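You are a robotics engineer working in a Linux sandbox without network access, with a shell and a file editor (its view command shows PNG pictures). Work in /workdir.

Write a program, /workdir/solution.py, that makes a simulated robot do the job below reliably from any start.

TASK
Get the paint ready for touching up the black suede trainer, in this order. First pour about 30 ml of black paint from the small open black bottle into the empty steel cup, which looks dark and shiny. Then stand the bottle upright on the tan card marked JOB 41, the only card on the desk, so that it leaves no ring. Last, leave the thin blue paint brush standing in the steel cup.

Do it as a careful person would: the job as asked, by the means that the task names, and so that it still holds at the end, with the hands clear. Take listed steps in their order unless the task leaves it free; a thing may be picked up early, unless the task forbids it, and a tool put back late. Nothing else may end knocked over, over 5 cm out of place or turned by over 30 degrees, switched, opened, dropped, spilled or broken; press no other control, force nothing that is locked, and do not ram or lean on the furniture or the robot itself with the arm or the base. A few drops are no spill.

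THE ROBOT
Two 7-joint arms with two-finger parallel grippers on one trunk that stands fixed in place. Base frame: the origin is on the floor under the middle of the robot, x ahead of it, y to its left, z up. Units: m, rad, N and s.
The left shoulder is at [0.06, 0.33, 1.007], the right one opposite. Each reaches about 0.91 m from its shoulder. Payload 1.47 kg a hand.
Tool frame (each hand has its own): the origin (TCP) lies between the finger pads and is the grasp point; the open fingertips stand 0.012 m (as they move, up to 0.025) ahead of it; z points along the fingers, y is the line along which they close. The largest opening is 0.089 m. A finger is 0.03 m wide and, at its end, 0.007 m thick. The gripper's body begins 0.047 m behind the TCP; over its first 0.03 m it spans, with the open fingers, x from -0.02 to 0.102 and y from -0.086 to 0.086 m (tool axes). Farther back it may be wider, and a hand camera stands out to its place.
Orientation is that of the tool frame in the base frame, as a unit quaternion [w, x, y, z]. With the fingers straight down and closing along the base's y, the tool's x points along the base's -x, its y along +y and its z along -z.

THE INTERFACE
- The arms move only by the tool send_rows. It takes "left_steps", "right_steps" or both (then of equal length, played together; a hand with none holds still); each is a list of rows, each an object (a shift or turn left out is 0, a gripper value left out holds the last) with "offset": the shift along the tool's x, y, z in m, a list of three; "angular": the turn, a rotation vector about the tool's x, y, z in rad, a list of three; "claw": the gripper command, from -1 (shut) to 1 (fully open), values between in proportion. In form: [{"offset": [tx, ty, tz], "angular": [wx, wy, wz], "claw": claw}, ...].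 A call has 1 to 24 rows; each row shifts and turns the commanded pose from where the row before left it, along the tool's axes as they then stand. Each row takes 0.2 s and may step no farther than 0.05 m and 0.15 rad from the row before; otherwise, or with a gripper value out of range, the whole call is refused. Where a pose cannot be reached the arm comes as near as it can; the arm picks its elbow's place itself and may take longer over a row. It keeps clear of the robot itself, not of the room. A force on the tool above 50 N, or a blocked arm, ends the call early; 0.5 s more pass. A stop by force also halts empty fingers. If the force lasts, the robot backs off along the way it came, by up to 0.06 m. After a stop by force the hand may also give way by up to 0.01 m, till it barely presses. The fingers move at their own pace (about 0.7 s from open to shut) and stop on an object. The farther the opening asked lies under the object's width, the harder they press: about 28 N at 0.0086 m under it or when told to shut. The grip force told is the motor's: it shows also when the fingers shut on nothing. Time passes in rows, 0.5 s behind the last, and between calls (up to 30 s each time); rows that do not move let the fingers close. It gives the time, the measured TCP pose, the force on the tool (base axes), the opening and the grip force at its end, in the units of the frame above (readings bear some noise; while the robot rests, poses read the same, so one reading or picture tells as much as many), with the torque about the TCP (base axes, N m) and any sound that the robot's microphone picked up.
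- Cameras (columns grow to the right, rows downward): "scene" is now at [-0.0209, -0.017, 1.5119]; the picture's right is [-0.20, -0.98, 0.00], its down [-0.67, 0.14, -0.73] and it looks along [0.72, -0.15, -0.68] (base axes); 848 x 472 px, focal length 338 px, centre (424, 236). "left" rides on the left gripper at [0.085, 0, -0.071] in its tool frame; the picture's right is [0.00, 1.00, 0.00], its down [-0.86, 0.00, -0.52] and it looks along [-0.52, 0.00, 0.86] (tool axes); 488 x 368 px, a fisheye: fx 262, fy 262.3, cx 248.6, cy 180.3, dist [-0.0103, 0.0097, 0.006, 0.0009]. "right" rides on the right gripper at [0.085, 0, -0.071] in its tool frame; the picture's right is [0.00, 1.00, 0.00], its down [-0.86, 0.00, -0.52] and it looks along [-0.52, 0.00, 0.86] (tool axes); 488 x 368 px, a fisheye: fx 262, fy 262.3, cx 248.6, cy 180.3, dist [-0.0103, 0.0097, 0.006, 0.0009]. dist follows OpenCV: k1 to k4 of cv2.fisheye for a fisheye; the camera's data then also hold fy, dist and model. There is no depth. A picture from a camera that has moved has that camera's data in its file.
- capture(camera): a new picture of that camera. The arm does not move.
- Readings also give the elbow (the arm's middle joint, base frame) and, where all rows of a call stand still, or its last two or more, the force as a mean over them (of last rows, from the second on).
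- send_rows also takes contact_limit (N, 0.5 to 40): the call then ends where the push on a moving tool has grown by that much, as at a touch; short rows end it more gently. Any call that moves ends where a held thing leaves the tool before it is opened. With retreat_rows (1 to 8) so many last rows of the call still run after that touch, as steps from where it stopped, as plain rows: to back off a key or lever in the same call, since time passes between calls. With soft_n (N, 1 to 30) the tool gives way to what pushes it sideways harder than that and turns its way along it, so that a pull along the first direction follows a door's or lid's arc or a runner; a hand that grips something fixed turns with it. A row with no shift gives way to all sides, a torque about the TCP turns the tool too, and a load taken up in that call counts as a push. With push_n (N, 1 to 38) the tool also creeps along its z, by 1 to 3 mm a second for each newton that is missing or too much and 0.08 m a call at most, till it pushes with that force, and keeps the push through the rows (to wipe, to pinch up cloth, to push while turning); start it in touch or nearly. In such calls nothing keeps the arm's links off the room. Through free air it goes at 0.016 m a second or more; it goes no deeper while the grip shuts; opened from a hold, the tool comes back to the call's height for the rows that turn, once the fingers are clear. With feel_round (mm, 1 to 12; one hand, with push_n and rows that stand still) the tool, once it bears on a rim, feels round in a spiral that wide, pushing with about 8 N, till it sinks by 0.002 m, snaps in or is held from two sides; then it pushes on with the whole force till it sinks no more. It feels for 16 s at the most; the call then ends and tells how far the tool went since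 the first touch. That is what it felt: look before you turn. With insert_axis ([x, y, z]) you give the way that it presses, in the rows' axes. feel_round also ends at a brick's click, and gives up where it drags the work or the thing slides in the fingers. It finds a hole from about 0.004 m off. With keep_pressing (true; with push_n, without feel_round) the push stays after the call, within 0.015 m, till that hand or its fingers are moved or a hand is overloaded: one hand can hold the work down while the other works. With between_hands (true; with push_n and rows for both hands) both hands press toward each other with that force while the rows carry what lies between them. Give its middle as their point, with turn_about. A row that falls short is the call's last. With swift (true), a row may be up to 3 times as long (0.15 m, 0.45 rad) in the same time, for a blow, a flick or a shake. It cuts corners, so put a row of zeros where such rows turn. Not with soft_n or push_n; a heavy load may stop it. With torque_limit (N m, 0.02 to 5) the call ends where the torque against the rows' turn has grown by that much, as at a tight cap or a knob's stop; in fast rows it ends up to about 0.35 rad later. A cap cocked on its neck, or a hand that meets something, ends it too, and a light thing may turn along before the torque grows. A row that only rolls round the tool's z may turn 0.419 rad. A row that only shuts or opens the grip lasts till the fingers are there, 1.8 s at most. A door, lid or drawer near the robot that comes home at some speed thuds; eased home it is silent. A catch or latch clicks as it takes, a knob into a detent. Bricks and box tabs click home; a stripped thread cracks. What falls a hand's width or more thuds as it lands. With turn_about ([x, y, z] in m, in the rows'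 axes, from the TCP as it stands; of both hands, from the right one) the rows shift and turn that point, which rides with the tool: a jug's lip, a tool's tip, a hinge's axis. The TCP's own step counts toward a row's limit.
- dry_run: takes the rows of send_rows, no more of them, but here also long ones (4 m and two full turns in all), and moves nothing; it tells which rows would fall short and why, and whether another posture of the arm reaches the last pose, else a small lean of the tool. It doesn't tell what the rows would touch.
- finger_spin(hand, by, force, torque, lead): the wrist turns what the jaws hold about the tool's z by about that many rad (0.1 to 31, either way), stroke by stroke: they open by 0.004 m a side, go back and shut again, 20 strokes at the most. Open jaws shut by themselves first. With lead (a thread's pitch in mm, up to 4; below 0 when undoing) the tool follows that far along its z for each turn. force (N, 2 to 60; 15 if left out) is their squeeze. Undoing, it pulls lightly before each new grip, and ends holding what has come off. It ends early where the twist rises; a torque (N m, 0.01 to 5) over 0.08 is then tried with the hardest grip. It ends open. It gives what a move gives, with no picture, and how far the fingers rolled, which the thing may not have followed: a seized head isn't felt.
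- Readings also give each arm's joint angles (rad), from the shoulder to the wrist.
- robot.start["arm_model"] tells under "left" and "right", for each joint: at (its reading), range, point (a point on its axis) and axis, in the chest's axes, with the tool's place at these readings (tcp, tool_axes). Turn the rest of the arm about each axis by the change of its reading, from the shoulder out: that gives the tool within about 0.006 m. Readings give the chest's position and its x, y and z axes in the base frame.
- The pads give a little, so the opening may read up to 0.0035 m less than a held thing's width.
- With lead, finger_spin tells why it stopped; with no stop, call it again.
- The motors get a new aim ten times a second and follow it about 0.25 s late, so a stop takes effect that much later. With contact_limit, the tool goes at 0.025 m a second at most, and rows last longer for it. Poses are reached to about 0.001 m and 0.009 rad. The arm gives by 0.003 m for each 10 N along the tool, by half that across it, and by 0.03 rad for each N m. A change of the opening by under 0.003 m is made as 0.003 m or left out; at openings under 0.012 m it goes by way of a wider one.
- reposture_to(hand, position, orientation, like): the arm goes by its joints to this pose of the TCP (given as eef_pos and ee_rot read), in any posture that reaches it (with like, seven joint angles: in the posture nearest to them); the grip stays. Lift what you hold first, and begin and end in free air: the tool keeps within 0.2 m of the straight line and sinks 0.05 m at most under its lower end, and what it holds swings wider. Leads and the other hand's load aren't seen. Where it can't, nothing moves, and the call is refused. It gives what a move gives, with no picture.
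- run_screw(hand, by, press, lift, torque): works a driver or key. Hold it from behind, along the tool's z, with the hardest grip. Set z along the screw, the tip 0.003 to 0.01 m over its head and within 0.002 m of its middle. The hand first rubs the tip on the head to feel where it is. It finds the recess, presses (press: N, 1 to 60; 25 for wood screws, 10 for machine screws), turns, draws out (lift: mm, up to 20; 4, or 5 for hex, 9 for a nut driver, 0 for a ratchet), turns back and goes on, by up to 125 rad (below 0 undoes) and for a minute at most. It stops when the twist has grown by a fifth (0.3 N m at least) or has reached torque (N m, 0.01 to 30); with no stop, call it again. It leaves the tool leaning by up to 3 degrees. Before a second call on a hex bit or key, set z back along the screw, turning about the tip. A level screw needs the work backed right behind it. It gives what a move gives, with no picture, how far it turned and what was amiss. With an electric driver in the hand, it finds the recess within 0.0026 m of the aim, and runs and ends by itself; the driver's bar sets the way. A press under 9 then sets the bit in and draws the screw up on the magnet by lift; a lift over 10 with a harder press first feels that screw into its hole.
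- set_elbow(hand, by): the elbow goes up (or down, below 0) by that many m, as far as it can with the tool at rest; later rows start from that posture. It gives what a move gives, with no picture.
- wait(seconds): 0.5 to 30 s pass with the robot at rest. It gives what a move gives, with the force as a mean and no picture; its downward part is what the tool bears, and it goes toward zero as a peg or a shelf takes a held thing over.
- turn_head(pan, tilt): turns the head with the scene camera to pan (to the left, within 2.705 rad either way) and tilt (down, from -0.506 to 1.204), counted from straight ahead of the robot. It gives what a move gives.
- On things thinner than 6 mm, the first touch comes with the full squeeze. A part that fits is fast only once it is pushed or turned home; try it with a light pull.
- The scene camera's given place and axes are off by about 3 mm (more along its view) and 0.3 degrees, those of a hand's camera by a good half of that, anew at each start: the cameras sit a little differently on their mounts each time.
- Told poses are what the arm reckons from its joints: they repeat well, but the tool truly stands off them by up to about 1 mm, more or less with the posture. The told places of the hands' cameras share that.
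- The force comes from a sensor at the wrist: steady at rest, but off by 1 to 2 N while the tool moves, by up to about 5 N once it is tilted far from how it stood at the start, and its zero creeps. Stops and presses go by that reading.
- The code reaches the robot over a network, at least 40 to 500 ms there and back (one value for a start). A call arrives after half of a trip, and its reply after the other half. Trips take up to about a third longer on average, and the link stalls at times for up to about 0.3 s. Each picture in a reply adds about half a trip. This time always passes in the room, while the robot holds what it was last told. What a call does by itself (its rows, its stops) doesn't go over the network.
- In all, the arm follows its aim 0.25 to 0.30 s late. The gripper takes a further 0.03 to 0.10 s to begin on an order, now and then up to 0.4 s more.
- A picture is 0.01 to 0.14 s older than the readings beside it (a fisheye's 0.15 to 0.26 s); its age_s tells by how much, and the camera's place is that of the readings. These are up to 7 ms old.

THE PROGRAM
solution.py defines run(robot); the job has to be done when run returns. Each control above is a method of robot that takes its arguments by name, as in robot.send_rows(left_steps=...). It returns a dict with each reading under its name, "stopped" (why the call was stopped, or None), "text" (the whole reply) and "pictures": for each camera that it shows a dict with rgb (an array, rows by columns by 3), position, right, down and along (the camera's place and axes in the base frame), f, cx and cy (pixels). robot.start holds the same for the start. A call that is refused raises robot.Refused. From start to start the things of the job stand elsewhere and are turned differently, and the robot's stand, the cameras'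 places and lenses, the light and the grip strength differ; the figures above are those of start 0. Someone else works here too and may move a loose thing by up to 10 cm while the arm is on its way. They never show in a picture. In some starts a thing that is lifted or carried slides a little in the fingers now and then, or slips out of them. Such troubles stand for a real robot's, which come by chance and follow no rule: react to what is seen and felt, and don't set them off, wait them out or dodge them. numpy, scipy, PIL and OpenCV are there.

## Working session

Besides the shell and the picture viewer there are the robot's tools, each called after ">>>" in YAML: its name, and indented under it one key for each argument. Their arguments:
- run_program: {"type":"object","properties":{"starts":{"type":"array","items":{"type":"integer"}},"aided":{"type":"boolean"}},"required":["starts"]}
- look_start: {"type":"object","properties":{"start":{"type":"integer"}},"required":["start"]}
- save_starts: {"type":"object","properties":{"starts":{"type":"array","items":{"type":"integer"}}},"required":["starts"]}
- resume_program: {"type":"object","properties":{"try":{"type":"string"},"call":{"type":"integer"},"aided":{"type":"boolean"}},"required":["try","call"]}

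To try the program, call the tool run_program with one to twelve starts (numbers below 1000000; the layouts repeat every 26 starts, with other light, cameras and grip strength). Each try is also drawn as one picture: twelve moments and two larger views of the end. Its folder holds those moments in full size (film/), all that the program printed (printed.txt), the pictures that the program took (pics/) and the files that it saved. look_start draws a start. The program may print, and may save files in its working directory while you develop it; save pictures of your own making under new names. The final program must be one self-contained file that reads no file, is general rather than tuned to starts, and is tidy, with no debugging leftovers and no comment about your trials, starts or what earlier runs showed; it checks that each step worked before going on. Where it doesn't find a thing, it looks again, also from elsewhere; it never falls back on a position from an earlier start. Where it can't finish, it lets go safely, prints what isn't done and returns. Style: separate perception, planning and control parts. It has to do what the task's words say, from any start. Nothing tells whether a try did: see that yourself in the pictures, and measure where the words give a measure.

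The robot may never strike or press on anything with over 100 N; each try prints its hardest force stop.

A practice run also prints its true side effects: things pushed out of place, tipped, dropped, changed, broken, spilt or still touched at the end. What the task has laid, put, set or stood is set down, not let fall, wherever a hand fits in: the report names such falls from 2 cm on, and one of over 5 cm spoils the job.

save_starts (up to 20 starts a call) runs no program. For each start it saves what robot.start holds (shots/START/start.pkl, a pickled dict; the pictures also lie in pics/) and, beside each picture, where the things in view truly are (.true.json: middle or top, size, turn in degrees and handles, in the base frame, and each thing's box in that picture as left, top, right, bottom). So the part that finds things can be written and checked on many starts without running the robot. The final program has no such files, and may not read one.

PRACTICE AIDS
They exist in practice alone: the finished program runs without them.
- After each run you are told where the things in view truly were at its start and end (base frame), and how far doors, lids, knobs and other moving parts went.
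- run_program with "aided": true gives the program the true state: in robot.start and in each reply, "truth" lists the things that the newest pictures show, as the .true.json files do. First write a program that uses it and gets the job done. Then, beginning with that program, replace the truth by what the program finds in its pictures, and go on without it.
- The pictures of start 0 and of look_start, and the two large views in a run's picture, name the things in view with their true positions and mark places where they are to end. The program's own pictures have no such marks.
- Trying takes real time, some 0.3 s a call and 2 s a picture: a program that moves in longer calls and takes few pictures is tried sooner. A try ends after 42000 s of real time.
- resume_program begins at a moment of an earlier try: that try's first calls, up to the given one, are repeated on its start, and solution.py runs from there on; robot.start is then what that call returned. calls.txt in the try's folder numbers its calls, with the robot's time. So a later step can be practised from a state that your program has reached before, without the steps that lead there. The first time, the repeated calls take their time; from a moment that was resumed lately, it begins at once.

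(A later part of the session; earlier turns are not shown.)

View /workdir/dev/m.png

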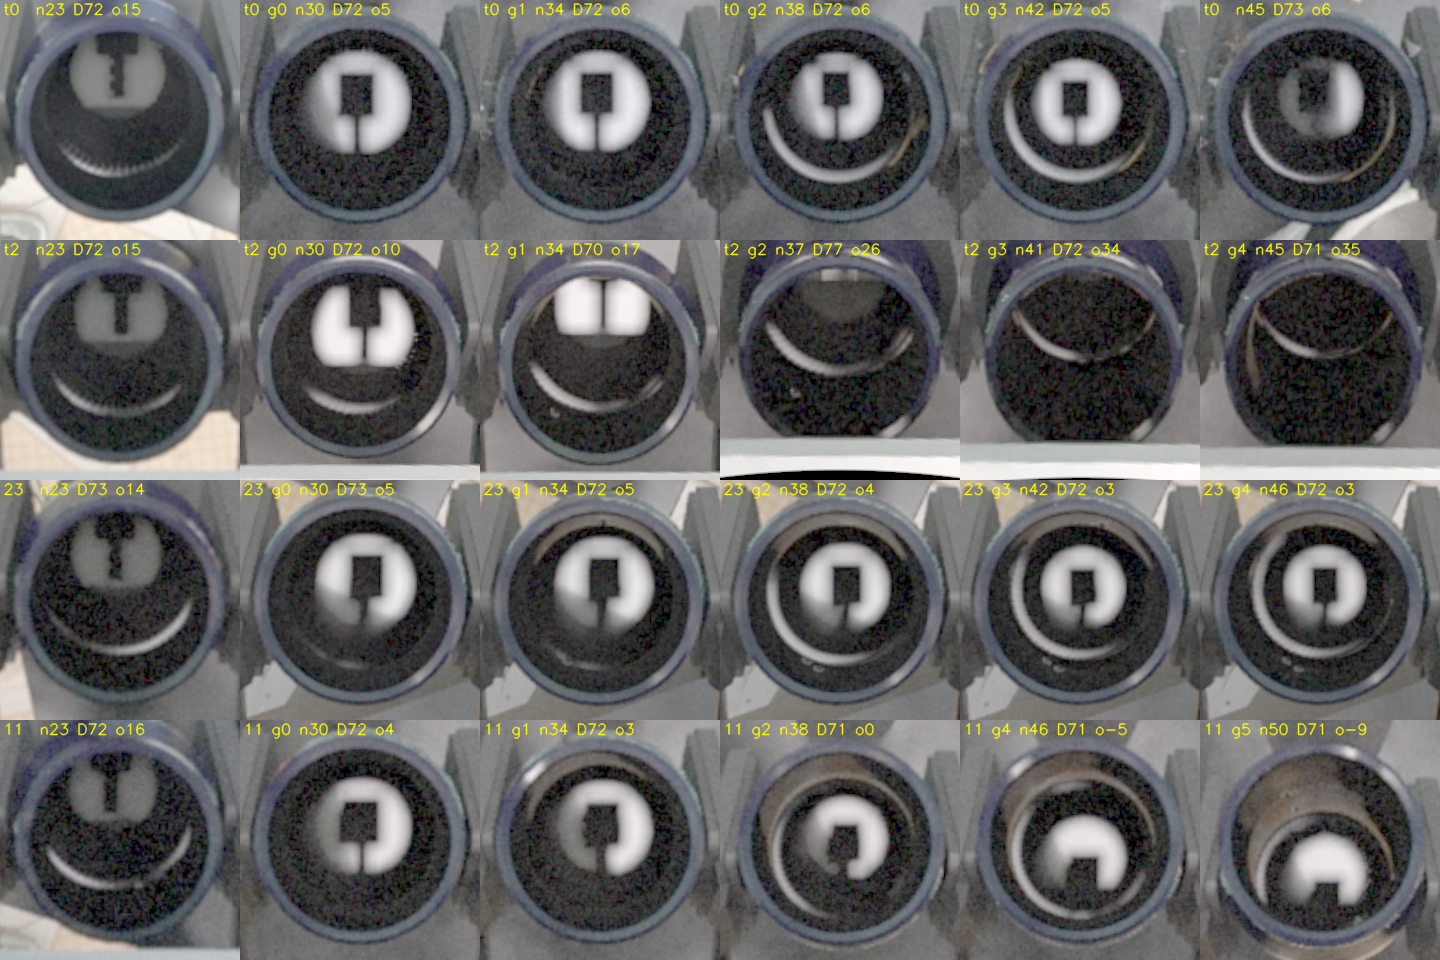

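```bash
cd /workdir; ls; ls dev runs; wc -l src/*.py; cat dev/build.sh; cat src/a_head.py
```

```text
dev
pics
runs
shots
solution.py
src
start0
dev:
base.py
build.sh
c13.npy
c15.npy
c17.npy
c20.npy
c22.npy
c23.npy
cam.py
desk13.pkl
desk15.pkl
desk17.pkl
desk20.pkl
desk22.pkl
desk23.pkl
ed.py
fake.py
kin.py
lib.py
m.png
mont.py
mp.py
pourdata.py
sol.py
t1.py
t10.py
t11.py
t12.py
t13.py
t14.py
t15.py
t16.py
t17.py
t18.py
t19.py
t2.py
t20.py
t21.py
t3.py
t4.py
t5.py
t6.py
t7.py
t8.py
t9.py
tab.py
trace.py
why.py

runs:
002_start1
004_start0
005_start0
006_start7
007_start1
007_start13
007_start15
007_start23
007_start4
007_start6
008_start13
008_start15
008_start17
008_start20
008_start22
008_start23
009_start0
010_start0
010_start2
011_start0
011_start11
011_start2
011_start23
  137 src/a_head.py
  473 src/b_perception.py
  319 src/c_planning.py
  461 src/d_control.py
 1390 total
#!/bin/bash
cd /workdir; python3 - "$@" <<'P'
import glob,sys
parts=[open(f).read().strip('\n') for f in sorted(glob.glob('src/*.py'))]+[open(f'dev/{a}.py').read() for a in sys.argv[1:]]
open('solution.py','w').write('\n\n\n'.join(parts)+'\n')
P
python3 -m py_compile solution.py && rm -rf __pycache__; wc -l solution.py
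"""Pour 30 ml of paint into the steel cup, stand the bottle on the card, put the brush in the cup.

Three parts follow the shared sizes and geometry: perception (pictures to places and levels),
planning (places to checked paths) and control (paths to robot calls, and the job's steps).
"""
from copy import copy
from dataclasses import dataclass
from itertools import islice, product
from typing import Callable

import cv2
import numpy as np
from scipy import ndimage
from scipy.spatial.transform import Rotation

# ======================================================================================
# Sizes of the things and of the hand (m, ml), and shared geometry
# ======================================================================================

BOTTLE_RADIUS, BOTTLE_HEIGHT, BOTTLE_SHOULDER = 0.024, 0.074, 0.051
MOUTH_RADIUS, LIP_RADIUS = 0.015, 0.0175
CUP_RADIUS, CUP_HEIGHT, CUP_FLOOR, RIM_RADIUS = 0.027, 0.092, 0.003, 0.026
BOTTLE_INSIDE = ((0.003, BOTTLE_SHOULDER, 0.062, BOTTLE_HEIGHT), (0.0225, 0.0225, MOUTH_RADIUS, MOUTH_RADIUS))
CUP_INSIDE = ((CUP_FLOOR, CUP_HEIGHT), (0.0217, 0.0252))
CARD_SIZE, CARD_THICKNESS = np.array([0.110, 0.075]), 0.002
BRUSH_LENGTH, HANDLE_LENGTH, BRUSH_RADIUS = 0.185, 0.143, 0.0035
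WANTED_ML = 30.0

FULL_OPENING = 0.0888
CAMERA_AT = np.array([0.085, 0.0, -0.071])
CAMERA_PITCH = np.radians(31.1)
SIDES = {"left": 1, "right": -1}
UP = np.array([0.0, 0.0, 1.0])


class Trouble(Exception):
    """A step did not work; the text says what is wrong."""


def unit(v):
    v = np.asarray(v, float)
    return v / np.maximum(np.linalg.norm(v, axis=-1, keepdims=True), 1e-12)


def level(heading):
    """Level unit vector(s) with this heading."""
    return np.stack([np.cos(heading), np.sin(heading), np.zeros_like(heading)], -1)


def heading_of(v):
    return float(np.arctan2(v[1], v[0]))


def at_height(point, z):
    return np.array([point[0], point[1], z])


def gap(a, b):
    """Level distance between two points."""
    return float(np.hypot(a[0] - b[0], a[1] - b[1]))


def turn(vector):
    return Rotation.from_rotvec(vector).as_matrix()


def circle(count):
    return level(np.arange(count) * 2 * np.pi / count)


@dataclass
class Pose:
    """Place and axes (columns) of a tool in the base frame."""
    p: np.ndarray
    R: np.ndarray

    def world(self, local):
        return self.p + np.asarray(local) @ self.R.T

    def local(self, world):
        return (np.asarray(world) - self.p) @ self.R

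    def shifted(self, by):
        return Pose(self.p + by, self.R)

    def raised_to(self, z):
        return Pose(at_height(self.p, max(z, self.p[2])), self.R)

    def turn_to(self, other):
        """Rotation vector, in this pose's axes, that leads to the other's axes."""
        return Rotation.from_matrix(self.R.T @ other.R).as_rotvec()

    def toward(self, other, share):
        return Pose(self.p + share * (other.p - self.p), self.R @ turn(share * self.turn_to(other)))

    @staticmethod
    def holding(local, world, R):
        """The pose with axes R that brings a point riding on the tool to a place."""
        return Pose(np.asarray(world) - R @ local, R)


def aimed(heading, pitch):
    """Tool axes: fingers along heading and pitched down, closing level, the camera on top."""
    ahead = level(heading)
    z = ahead * np.cos(pitch) - UP * np.sin(pitch)
    x = ahead * np.sin(pitch) + UP * np.cos(pitch)
    return np.column_stack([x, np.cross(z, x), z])


def slices(inside):
    """Heights and radii of thin slices through a vessel, and the slices' thickness."""
    heights, thickness = np.linspace(inside[0][0], inside[0][-1], 400, retstep=True)
    return heights, np.interp(heights, *inside), thickness


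def cup_holds(height):
    """The ml in the cup when it is filled to this height over the desk."""
    heights, radii, thickness = slices(CUP_INSIDE)
    return np.interp(height, heights, np.cumsum(np.pi * radii ** 2) * thickness * 1e6)


def bottle_keeps(tilt):
    """The most ml that stay in the bottle at this tilt."""
    heights, radii, thickness = slices(BOTTLE_INSIDE)
    dry = np.clip((MOUTH_RADIUS - (BOTTLE_HEIGHT - heights) / np.tan(tilt)) / radii, -1, 1)
    return float(np.sum(radii ** 2 * (np.arccos(dry) - dry * np.sqrt(1 - dry ** 2))) * thickness * 1e6)


def fingertip_reach(opening):
    """How far the fingertips stand ahead of the TCP."""
    return float(np.interp(opening, [0.02, 0.048, 0.07, FULL_OPENING], [0.025, 0.023, 0.018, 0.012]))


def knuckle_span(opening):
    return 0.057 + 0.33 * opening
```

```bash
cd /workdir; cat src/b_perception.py
```

```text
# ======================================================================================
# Perception
# ======================================================================================

def box_points(xs, ys, zs):
    return np.array(list(product(*(np.linspace(*span, 4) for span in (xs, ys, zs)))))


def finger_parts(opening):
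    """Point sets, in tool axes, whose outlines hide the scene from the hand's own camera."""
    half, tip = opening / 2, fingertip_reach(opening)
    parts = []
    for side in (-1, 1):
        parts.append(box_points((-0.016, 0.016), (side * (half - 0.002), side * (half + 0.012)), (-0.03, tip + 0.002)))
        parts.append(np.vstack([
            box_points((-0.016, 0.016), (side * (half - 0.002), side * (half + 0.02)), (-0.04, -0.02)),
            box_points((-0.01, 0.01), (side * 0.02, side * knuckle_span(opening)), (-0.07, -0.048))]))
    return parts


def bottle_outline(foot):
    """Points around a bottle whose foot has this pose."""
    rings = ((0.0, BOTTLE_RADIUS), (BOTTLE_SHOULDER + 0.008, BOTTLE_RADIUS), (BOTTLE_HEIGHT, LIP_RADIUS))
    return foot.world(np.vstack([(radius + 0.0015) * circle(20) + height * UP for height, radius in rings]))


class View:
    """One picture of a hand's fisheye camera, with the tool's pose at that moment."""

    def __init__(self, picture, tool):
        self.rgb = np.asarray(picture["rgb"], np.float32)
        self.tool = tool
        self.eye = np.array(picture["position"], float)
        self.axes = np.array([picture[name] for name in ("right", "down", "along")], float)
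        self.focal = np.array([picture["f"], picture["fy"]])
        self.centre = np.array([picture["cx"], picture["cy"]])
        self.dist = np.array(picture["dist"], float)
        self.shade = np.log(cv2.GaussianBlur(self.rgb.mean(2), (0, 0), 0.7) + 8)
        _, green, blue = np.moveaxis(cv2.GaussianBlur(self.rgb, (0, 0), 1.2), 2, 0) + 8
        blueness = np.log(blue / green)
        self.tones = np.dstack([self.shade, blueness - np.median(blueness[self.shade <= np.median(self.shade)])])
        self.clear = np.zeros_like(self.shade)
        cv2.circle(self.clear, tuple(int(c) for c in self.centre), int(1.07 * self.focal[0]), 1, -1)
        housing_row = int(self.centre[1] + 0.55 * self.focal[1])
        self.clear[:2] = self.clear[housing_row:] = self.clear[:, :2] = self.clear[:, -2:] = 0

    def without(self, parts):
        """The same view with the outlines of these point sets (tool axes) taken as hidden."""
        view = copy(self)
        view.clear = self.clear.copy()
        for part in parts:
            cv2.fillConvexPoly(view.clear, cv2.convexHull(self.project(self.tool.world(part)).astype(np.int32)), 0)
        return view

    def pixel_size(self, point):
        return float(np.linalg.norm(self.eye - point) / self.focal[0])

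    def _bend(self, angle):
        return 1 + np.polyval(self.dist[::-1], angle * angle) * angle * angle

    def project(self, points):
        v = (points - self.eye) @ self.axes.T
        off = np.hypot(v[..., 0], v[..., 1]) + 1e-9
        angle = np.arctan2(off, v[..., 2])
        return v[..., :2] * (angle * self._bend(angle) / off)[..., None] * self.focal + self.centre

    def rays(self, pixels):
        x = (pixels - self.centre) / self.focal
        bent = np.linalg.norm(x, axis=-1, keepdims=True) + 1e-9
        angle = bent
        for _ in range(6):
            angle = bent / self._bend(angle)
        return np.concatenate([x * np.sin(angle) / bent, np.cos(angle)], -1) @ self.axes

    def on_plane(self, pixels, z):
        """Where the rays through these pixels meet the level plane at z."""
        rays = self.rays(pixels)
        return self.eye + rays * (self.eye[2] - z) / np.maximum(-rays[..., 2:], 0.05)

    def sample(self, image, points):
        """The image's values at a 2-d array of points, and where nothing of the hand hides them."""
        pixels = self.project(points).astype(np.float32)
        return (cv2.remap(image, pixels, None, cv2.INTER_LINEAR),
                cv2.remap(self.clear, pixels, None, cv2.INTER_LINEAR) > 0.99)


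def plane_grid(low, high, z, step):
    xs, ys = np.meshgrid(np.arange(low[0], high[0], step), np.arange(low[1], high[1], step), indexing="ij")
    return np.dstack([xs, ys, np.full_like(xs, z)])


# ---- The desk and what stands on it, by stereo between overlapping views ----

def halved(view):
    return cv2.resize(np.dstack([view.shade, view.clear]), None, fx=0.5, fy=0.5, interpolation=cv2.INTER_AREA)


def stereo_points(view, partners):
    """The point seen at each pixel of the halved picture, and where that is trustworthy."""
    def local_mean(image):
        return cv2.GaussianBlur(image, (0, 0), 1.6)

    def spread(image, mean):
        return np.sqrt(np.maximum(local_mean(image * image) - mean * mean, 0) + 0.008 ** 2)

    def slopes(stride):
        us, vs = ((np.arange(n // stride) * stride + (stride - 1) / 2) * 2 + 0.5 for n in (width, height))
        rays = view.rays(np.dstack(np.meshgrid(us, vs)))
        return rays / np.maximum(-rays[..., 2:], 0.2), rays[..., 2] < -0.35

    own = halved(view)
    height, width = own.shape[:2]
    a = own[..., 0].copy()
    mean_a = local_mean(a)
    spread_a = spread(a, mean_a)
    others = [halved(partner) for partner in partners]
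    step = 0.055
    nearness = np.arange(1 / (view.eye[2] + 0.05), 1 / 0.17, step)
    coarse = slopes(4)[0]
    fit = np.zeros((len(nearness), height, width), np.float32)
    for layer, near in enumerate(nearness):
        scores = []
        for partner, image in zip(partners, others):
            pixels = ((partner.project(view.eye + coarse / near) - 0.5) / 2).astype(np.float32)
            warped = cv2.remap(image, cv2.resize(pixels, (width, height)), None, cv2.INTER_LINEAR)
            b = warped[..., 0].copy()
            mean_b = local_mean(b)
            alike = (local_mean(a * b) - mean_a * mean_b) / (spread_a * spread(b, mean_b))
            alike -= np.clip(np.abs(mean_a - mean_b) - 0.25, 0, 1)
            scores.append(np.where(warped[..., 1] > 0.99, np.maximum(alike, 0), np.float32(0.2)))
        score = (np.sum(scores, 0) - 0.7 * np.min(scores, 0)) / (len(scores) - 0.7)
        fit[layer] = 0.5 * (score + cv2.GaussianBlur(score, (0, 0), 2.5))
    best = np.clip(fit.argmax(0), 1, len(nearness) - 2)
    before, peak, after = (np.take_along_axis(fit, best[None] + k, 0)[0] for k in (-1, 0, 1))
    near = nearness[best] + step * np.clip(0.5 * (after - before) / np.maximum(2 * peak - before - after, 1e-4), -1, 1)
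    fine, downward = slopes(1)
    return view.eye + fine / near[..., None], downward & (own[..., 1] > 0.99) & (peak > 0.4)


def point_cloud(views):
    """Surface points on which at least three views agree and through which few others look."""
    maps = []
    for view in views:
        nearest = sorted(views, key=lambda other: np.linalg.norm(other.eye - view.eye))
        maps.append(stereo_points(view, nearest[1:5]))
    cloud = []
    for view, (points, good) in zip(views, maps):
        points = points[good & (points[..., 2] > 0.4)]
        agree, deny = np.zeros(len(points)), np.zeros(len(points))
        for other, (seen, known) in zip(views, maps):
            if other is not view:
                pixels = np.rint((other.project(points) - 0.5) / 2).astype(int)
                col, row = np.clip(pixels, 0, np.array(known.shape[::-1]) - 1).T
                rise = np.where(known[row, col], seen[row, col, 2] - points[:, 2], np.inf)
                agree += np.abs(rise) < 0.008
                deny += rise < -0.025
        cloud.append(points[(agree >= 2) & (agree >= deny)])
    return np.vstack(cloud)


class DeskMap:
    """The desk's height, where its top is, and how high things stand on or beside it."""
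    LOW, HIGH, CELL, LAYERS = np.array([0.05, -0.8]), np.array([1.25, 0.8]), 0.005, 80

    def __init__(self, views):
        cloud = point_cloud(views)
        cloud = cloud[((cloud[:, :2] > self.LOW) & (cloud[:, :2] < self.HIGH - self.CELL)).all(1)]
        if len(cloud) < 5000:
            raise Trouble("the desk was not seen")
        counts, edges = np.histogram(cloud[:, 2], np.arange(0.4, 1.1, 0.004))
        self.z = edges[counts.argmax()] + 0.002
        for _ in range(3):
            self.z = float(np.median(cloud[np.abs(cloud[:, 2] - self.z) < 0.006, 2]))
        self.grid = plane_grid(self.LOW + self.CELL / 2, self.HIGH, self.z, self.CELL)
        cloud = cloud[cloud[:, 2] > self.z - 0.012]
        layers = np.clip(np.rint((cloud[:, 2] - self.z) / self.CELL), 0, self.LAYERS - 1).astype(int)
        hits = np.zeros(self.grid.shape[:2] + (self.LAYERS,), np.float32)
        np.add.at(hits, (*self.cells(cloud), layers), 1)
        solid = (hits > 0) & (ndimage.uniform_filter(hits, 3, mode="constant") * 27 >= 8)
        self.seen = solid.any(2)
        top = np.where(self.seen, (self.LAYERS - 1 - solid[..., ::-1].argmax(2)) * self.CELL, 0)
        self.height = ndimage.grey_closing(top, 3)
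        self.top = self._outline()
        self.around = ndimage.uniform_filter((self.seen & (self.height < 0.03)).astype(float), 25) > 0.08

    def cells(self, points):
        index = ((points[..., :2] - self.LOW) / self.CELL).astype(int)
        return tuple(np.moveaxis(np.clip(index, 0, np.array(self.grid.shape[:2]) - 1), -1, 0))

    def _outline(self):
        """The top is the convex stretch around the connected cells seen at the desk's height."""
        labels, _ = ndimage.label(ndimage.binary_opening(self.seen & (self.height < 0.012), iterations=2))
        sizes = np.bincount(labels.ravel())
        sizes[0] = 0
        hull = cv2.convexHull(np.argwhere(labels == sizes.argmax())[:, ::-1].astype(np.int32))
        return cv2.fillConvexPoly(np.zeros(self.seen.shape, np.uint8), hull, 1) > 0

    def erase(self, point, radius):
        """Take out a loose thing that is tracked on its own; tells whether anything stood there."""
        within = np.linalg.norm(self.grid[..., :2] - point[:2], axis=2) < radius
        stood = self.height[within].any()
        self.height[within] = 0
        return stood


# ---- The cup's rim and the bottle's mouth ----

@dataclass(frozen=True)
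class Ring:
    """A round opening, with the score from which it counts as found.

    likeness(at, width) tells from -1 to 1 how much spots look like its edge;
    at(d) gives the shade and the blueness d farther out, and width is that of the picture's blur."""
    radius: float
    height: float
    likeness: Callable
    sure: float


def bright_line(at, width):
    inner, middle, outer = at(-width)[0], at(0.0)[0], at(width)[0]
    return np.tanh((middle - 0.65 * np.maximum(inner, outer) - 0.35 * np.minimum(inner, outer)) / 0.15)


def navy_lip(at, width):
    """A dark, bluish lip around a hole that is black, or bright where the paint mirrors a lamp."""
    edge = at(width)[0] - at(-width)[0]
    lip, hole = at(0.002 + width / 2), at(-0.003 - width / 2)
    likeness = 0.45 * np.tanh(np.maximum(edge, -0.25 * edge) / 0.5) + 0.55 * np.tanh((lip[1] - hole[1]) / 0.08)
    return likeness * np.clip((np.log(130.0) - lip[0]) / 0.5, 0, 1)


def dark_hole(at, width):
    """A black hole in something dark, the more so if that is bluish."""
    inner, outer = at(-width), at(width)
    return (np.tanh((outer[0] - inner[0]) / (0.25 if width > 0.002 else 0.8))
            * np.clip((np.log(110.0) - inner[0]) / 0.6, 0, 1) * np.minimum(0.75 + 0.5 * np.tanh(outer[1] / 0.1), 1))


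CUP_RIM = Ring(RIM_RADIUS, CUP_HEIGHT, bright_line, 0.42)
BOTTLE_MOUTH = Ring(MOUTH_RADIUS, BOTTLE_HEIGHT, navy_lip, 0.56)
MOUTH_EDGE = Ring(MOUTH_RADIUS, BOTTLE_HEIGHT, dark_hole, 0.2)


def ring_scores(view, ring, grid, step):
    """For each cell of a flat grid, how well the ring fits around it, and whether that shows."""
    def moved(image, by):
        shift = np.float32([[1, 0, by[1] / step], [0, 1, by[0] / step]])
        return cv2.warpAffine(image, shift, image.shape[::-1], flags=cv2.INTER_LINEAR | cv2.WARP_INVERSE_MAP)

    tones, clear = view.sample(view.tones, grid)
    tones, clear = cv2.split(tones), ndimage.minimum_filter(clear, 5).astype(np.float32)
    width = float(np.clip(2 * view.pixel_size(grid.mean((0, 1))), 0.0015, 0.0035))
    total, count = 0, 0
    directions = circle(20)
    for out in directions:
        shown = moved(clear, out * ring.radius)
        total = total + shown * ring.likeness(lambda d: [moved(tone, out * (ring.radius + d)) for tone in tones], width)
        count = count + shown
    return total / np.maximum(count, 0.8 * len(directions)), count > 0.7 * len(directions)


def search_ring(views, ring, desk, near=None, within=0.13):
    """The likeliest centres of the ring over the desk, best first, each with its score."""
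    step = 0.002 if near is None else 0.001
    low, high = (desk.LOW, desk.HIGH) if near is None else (near[:2] - within - 0.04, near[:2] + within + 0.04)
    grid = plane_grid(low, high, desk.z + ring.height, step)
    total, count = 0, 0
    for view in views:
        score, shown = ring_scores(view, ring, grid, step)
        shown &= np.linalg.norm(grid[..., :2] - view.eye[:2], axis=2) < 1.2 * (view.eye[2] - grid[..., 2])
        total = total + shown * (ndimage.maximum_filter(score, 3) if len(views) > 1 else score)
        count = count + shown
    score = total / (count + (0.1 if len(views) == 1 else 1.0))
    score *= desk.around[desk.cells(grid)] if near is None else np.linalg.norm(grid[..., :2] - near[:2], axis=2) < within
    score = cv2.GaussianBlur(score, (0, 0), 0.5)
    peaks = np.argwhere((score == ndimage.maximum_filter(score, int(0.03 / step))) & (score > 0.2))
    return sorted(((grid[i, j], float(score[i, j])) for i, j in peaks), key=lambda peak: -peak[1])[:4]


def best_circle(votes, shifts, changes):
    """The circle with the most votes, as shift, change of radius and mean vote; all in table steps.

    votes holds a row for each spoke of a circle, along it from the inside out, the circle in the middle."""
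    spokes = circle(len(votes))[:, :2]
    trials = np.array(list(product(shifts, shifts, changes)))
    along = np.rint(trials[:, :2] @ spokes.T + trials[:, 2:] + votes.shape[1] // 2).astype(int)
    scores = votes[np.arange(len(votes)), np.clip(along, 0, votes.shape[1] - 1)].mean(1)
    weights = np.maximum(scores - 0.96 * scores.max(), 0) + 1e-12
    best = weights @ trials / weights.sum()
    return best[:2], best[2], float(scores.max())


def fit_ring(view, ring, centre, axes=np.eye(3), slack=0.0015):
    """The ring's exact centre and radius in its plane, and its score there."""
    step, spokes = 0.0002, circle(60) @ axes.T
    radii = ring.radius + step * np.arange(-50, 51)
    width = 1.7 * view.pixel_size(centre)

    def at(d):
        return np.moveaxis(view.sample(view.tones, centre + spokes[:, None] * (radii + d)[:, None])[0], 2, 0)

    shown = view.sample(view.shade, centre + spokes[:, None] * radii[:, None])[1]
    reach = int(slack / step)
    shift, change, score = best_circle(ring.likeness(at, width) * shown, range(-12, 13), range(-reach, reach + 1))
    return centre + step * axes[:, :2] @ shift, ring.radius + step * change, score / max(shown[:, 50].mean(), 0.8)


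def find_ring(view, ring, desk, near, within=0.13):
    """The foot of the thing with this ring, from one near view; None where it does not show."""
    fits = [fit_ring(view, ring, centre) for centre, _ in search_ring([view], ring, desk, near, within)]
    centre, _, score = max(fits, key=lambda fit: fit[2], default=(None, None, 0))
    return at_height(centre, desk.z) if score > ring.sure else None


def refit_bottle(view, held, lever=0.047):
    """The pose of the bottle's foot between the fingers, from where its mouth shows; or None.

    A mouth that has moved across the bottle's axis has swung about a point that lever below it."""
    pinch, spokes = np.array([0.0, 1.0, 0.0]), circle(32)
    stages = [(0.0013, np.arange(-26, 27, 2), (-2, 0, 2), np.arange(-27, 7, 3)),
              (0.0008, np.linspace(-3, 3, 9), np.linspace(-2, 2, 9), np.linspace(-4, 4, 9)),
              (0.0006, np.linspace(-0.6, 0.6, 7), np.linspace(-0.6, 0.6, 7), np.linspace(-2, 2, 9))]
    for width, *millimetres in stages:
        shifts = np.array(list(product(*millimetres))) / 1000
        axis = held.R[:, 2]
        mouths = held.world(BOTTLE_HEIGHT * UP) + shifts @ np.array([np.cross(pinch, axis), pinch, axis])
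        axes = turn(shifts[:, :1] / lever * pinch) @ held.R

        def at(d):
            edge = mouths[:, None] + (MOUTH_RADIUS + d) * spokes @ axes.swapaxes(1, 2)
            return np.moveaxis(view.sample(view.tones, view.tool.world(edge))[0], 2, 0)

        scores = (navy_lip(at, width) + dark_hole(at, width)).mean(1)
        held = Pose.holding(BOTTLE_HEIGHT * UP, mouths[scores.argmax()], axes[scores.argmax()])
    return held if scores.max() > 0.7 else None


def paint_in_cup(view, cup, least, most):
    """The ml in the cup, read where the paint's bright edge meets the dark far wall; or None."""
    heights, radii, thickness = slices(CUP_INSIDE)
    heights, radii = np.append(heights[0] - thickness * np.arange(30, 0, -1), heights), np.append([radii[0]] * 30, radii)
    far = level(heading_of(cup - view.eye) + np.linspace(-0.7, 0.7, 25))
    wall = cup + heights[:, None, None] * UP + radii[:, None, None] * far
    light = np.median(view.sample(view.rgb.mean(2), wall)[0], 1)
    drop = -ndimage.gaussian_filter1d(light, 0.0008 / thickness, order=1) / (ndimage.gaussian_filter1d(light, 0.003 / thickness) + 10)
    amounts = cup_holds(heights)
    drop *= (amounts >= least) & (amounts <= most)
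    return float(amounts[drop.argmax()]) if drop.max() / thickness > 50 else None


# ---- The card ----

@dataclass
class Card:
    centre: np.ndarray
    heading: float

    def margin(self, points):
        """How far points lie inside the card's nearest edge."""
        sides = level(np.array([self.heading, self.heading + np.pi / 2]))
        return np.min(CARD_SIZE / 2 - np.abs((points - self.centre) @ sides.T), -1)

    def leeway(self):
        """How far along the card the bottle may stand from its middle."""
        return (CARD_SIZE[0] / 2 - BOTTLE_RADIUS - 0.012) * level(self.heading)


def tan_evidence(view, grid):
    """1 at cells that look tan, -1 at those that do not, 0 at hidden ones."""
    colour, clear = view.sample(cv2.GaussianBlur(view.rgb, (0, 0), 0.8), grid)
    red, green, blue = np.moveaxis(colour, 2, 0)
    tan = (red > 60) & (red > 1.2 * blue) & (green > 1.05 * blue) & (red > 0.98 * green) & (red < 1.4 * green)
    return clear * np.where(tan, 1, -1).astype(np.float32)


def find_card(views, desk, near=None, within=0.13):
    """The card-sized tan rectangle with no tan around it; None if there is none."""
    step, border = 0.002, 0.012
    low, high = (desk.LOW, desk.HIGH) if near is None else (near[:2] - within - 0.08, near[:2] + within + 0.08)
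    grid = plane_grid(low, high, desk.z + CARD_THICKNESS, step)
    seen = np.array([tan_evidence(view, grid) for view in views])
    evidence = seen.sum(0) / np.maximum(np.abs(seen).sum(0), 1)
    offsets = plane_grid([-0.09] * 2, [0.091] * 2, 0.0, step)
    allowed = desk.around[desk.cells(grid)] if near is None else np.linalg.norm(grid[..., :2] - near[:2], axis=2) < within
    best = (-np.inf,)
    for heading in np.radians(np.arange(0, 180, 3.0)):
        margin = Card(np.zeros(3), heading).margin(offsets)
        inside, outside = margin >= 0, (margin < 0) & (margin > -border)
        pattern = (inside / inside.sum() - outside / outside.sum()).astype(np.float32)
        score = cv2.filter2D(evidence, -1, pattern, borderType=cv2.BORDER_CONSTANT) * allowed
        if score.max() > best[0]:
            best = score.max(), Card(grid[np.unravel_index(score.argmax(), score.shape)], heading)
    margin = best[1].margin(grid)
    inside, outside = evidence[margin > 0.003], evidence[(margin < -0.005) & (margin > -0.02)]
    shown = np.mean(inside != 0) > 0.2 and np.mean(outside != 0) > 0.2
    return best[1] if shown and np.mean(inside[inside != 0]) > 0.45 and np.mean(outside[outside != 0]) < -0.5 else None


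def card_has_moved(view, card):
    """Whether what little shows of the desk around the hand speaks against the card lying there."""
    grid = plane_grid(card.centre - 0.09, card.centre + 0.09, card.centre[2], 0.002)
    evidence, margin = tan_evidence(view, grid), card.margin(grid)
    inside, outside = evidence[margin > 0.004], evidence[margin < -0.008]
    return inside.sum() < -20 or np.sum(outside > 0) > 60


# ---- The brush ----

@dataclass
class Brush:
    """The brush's line: the end of its handle and the way from there to its bristles."""
    butt: np.ndarray
    way: np.ndarray

    def at(self, distance):
        return self.butt + distance * self.way

    def seen_from(self, tool):
        return Brush(tool.local(self.butt), self.way @ tool.R)


def blue_mask(view):
    red, green, blue = np.moveaxis(cv2.GaussianBlur(view.rgb, (0, 0), 0.6), 2, 0)
    return (blue > 1.45 * red + 6) & (blue > 1.25 * green + 6) & (blue > 45) & (view.clear > 0)


def blue_strokes(view):
    """The pixels of each connected blue patch."""
    mask = blue_mask(view)
    count, labels = cv2.connectedComponents(cv2.dilate(mask.astype(np.uint8), np.ones((3, 3), np.uint8)))
    patches = (np.argwhere((labels == k) & mask)[:, ::-1].astype(float) for k in range(1, count))
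    return [patch for patch in patches if len(patch) > 25]


def brushes_in(view, z):
    """Thin blue handles at height z; the bright ferrule tells which end has the bristles."""
    found = []
    for pixels in blue_strokes(view):
        points = view.on_plane(pixels, z)
        middle = points.mean(0)
        _, spread, axes = np.linalg.svd(points - middle, full_matrices=False)
        way = unit(at_height(axes[0], 0.0))
        start, end = np.percentile((points - middle) @ way, [0.3, 99.7])
        if not 0.1 < end - start < HANDLE_LENGTH + 0.025 or spread[1] / np.sqrt(len(points)) > 0.004:
            continue
        beyond = np.arange(0.006, 0.03, 0.002)[None, :, None] * np.array([-1, 1])[:, None, None]
        shade, shown = view.sample(view.shade, middle + (np.array([start, end])[:, None, None] + beyond) * way)
        ends = np.median(shade, 1)
        if shown.all() and abs(ends[1] - ends[0]) > 0.2:
            way, end = (way, end) if ends[1] > ends[0] else (-way, -start)
            found.append(Brush(middle + (end - HANDLE_LENGTH) * way, way))
    return found


def find_brush(views, z):
    """The sighting in the middle of the largest group of near ones; None if there is none."""
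    found = [brush for view in views for brush in brushes_in(view, z)]
    return max(found, key=lambda one: sum(max(0, 0.02 - gap(one.butt, other.butt)) for other in found), default=None)


def refit_brush(view, brush):
    """The lying brush, corrected sideways and in heading from what shows of its handle; or None."""
    points = view.on_plane(np.argwhere(blue_mask(view))[:, ::-1].astype(float), brush.butt[2]) - brush.butt
    across = np.cross(UP, brush.way)
    along, aside = points @ brush.way, points @ across
    near = (along > -0.01) & (along < HANDLE_LENGTH + 0.01) & (np.abs(aside) < 0.014)
    if near.sum() < 150 or np.ptp(along[near]) < 0.04:
        return None
    slope, shift = np.polyfit(along[near], aside[near], 1)
    return Brush(brush.butt + shift * across, unit(brush.way + slope * across))
```

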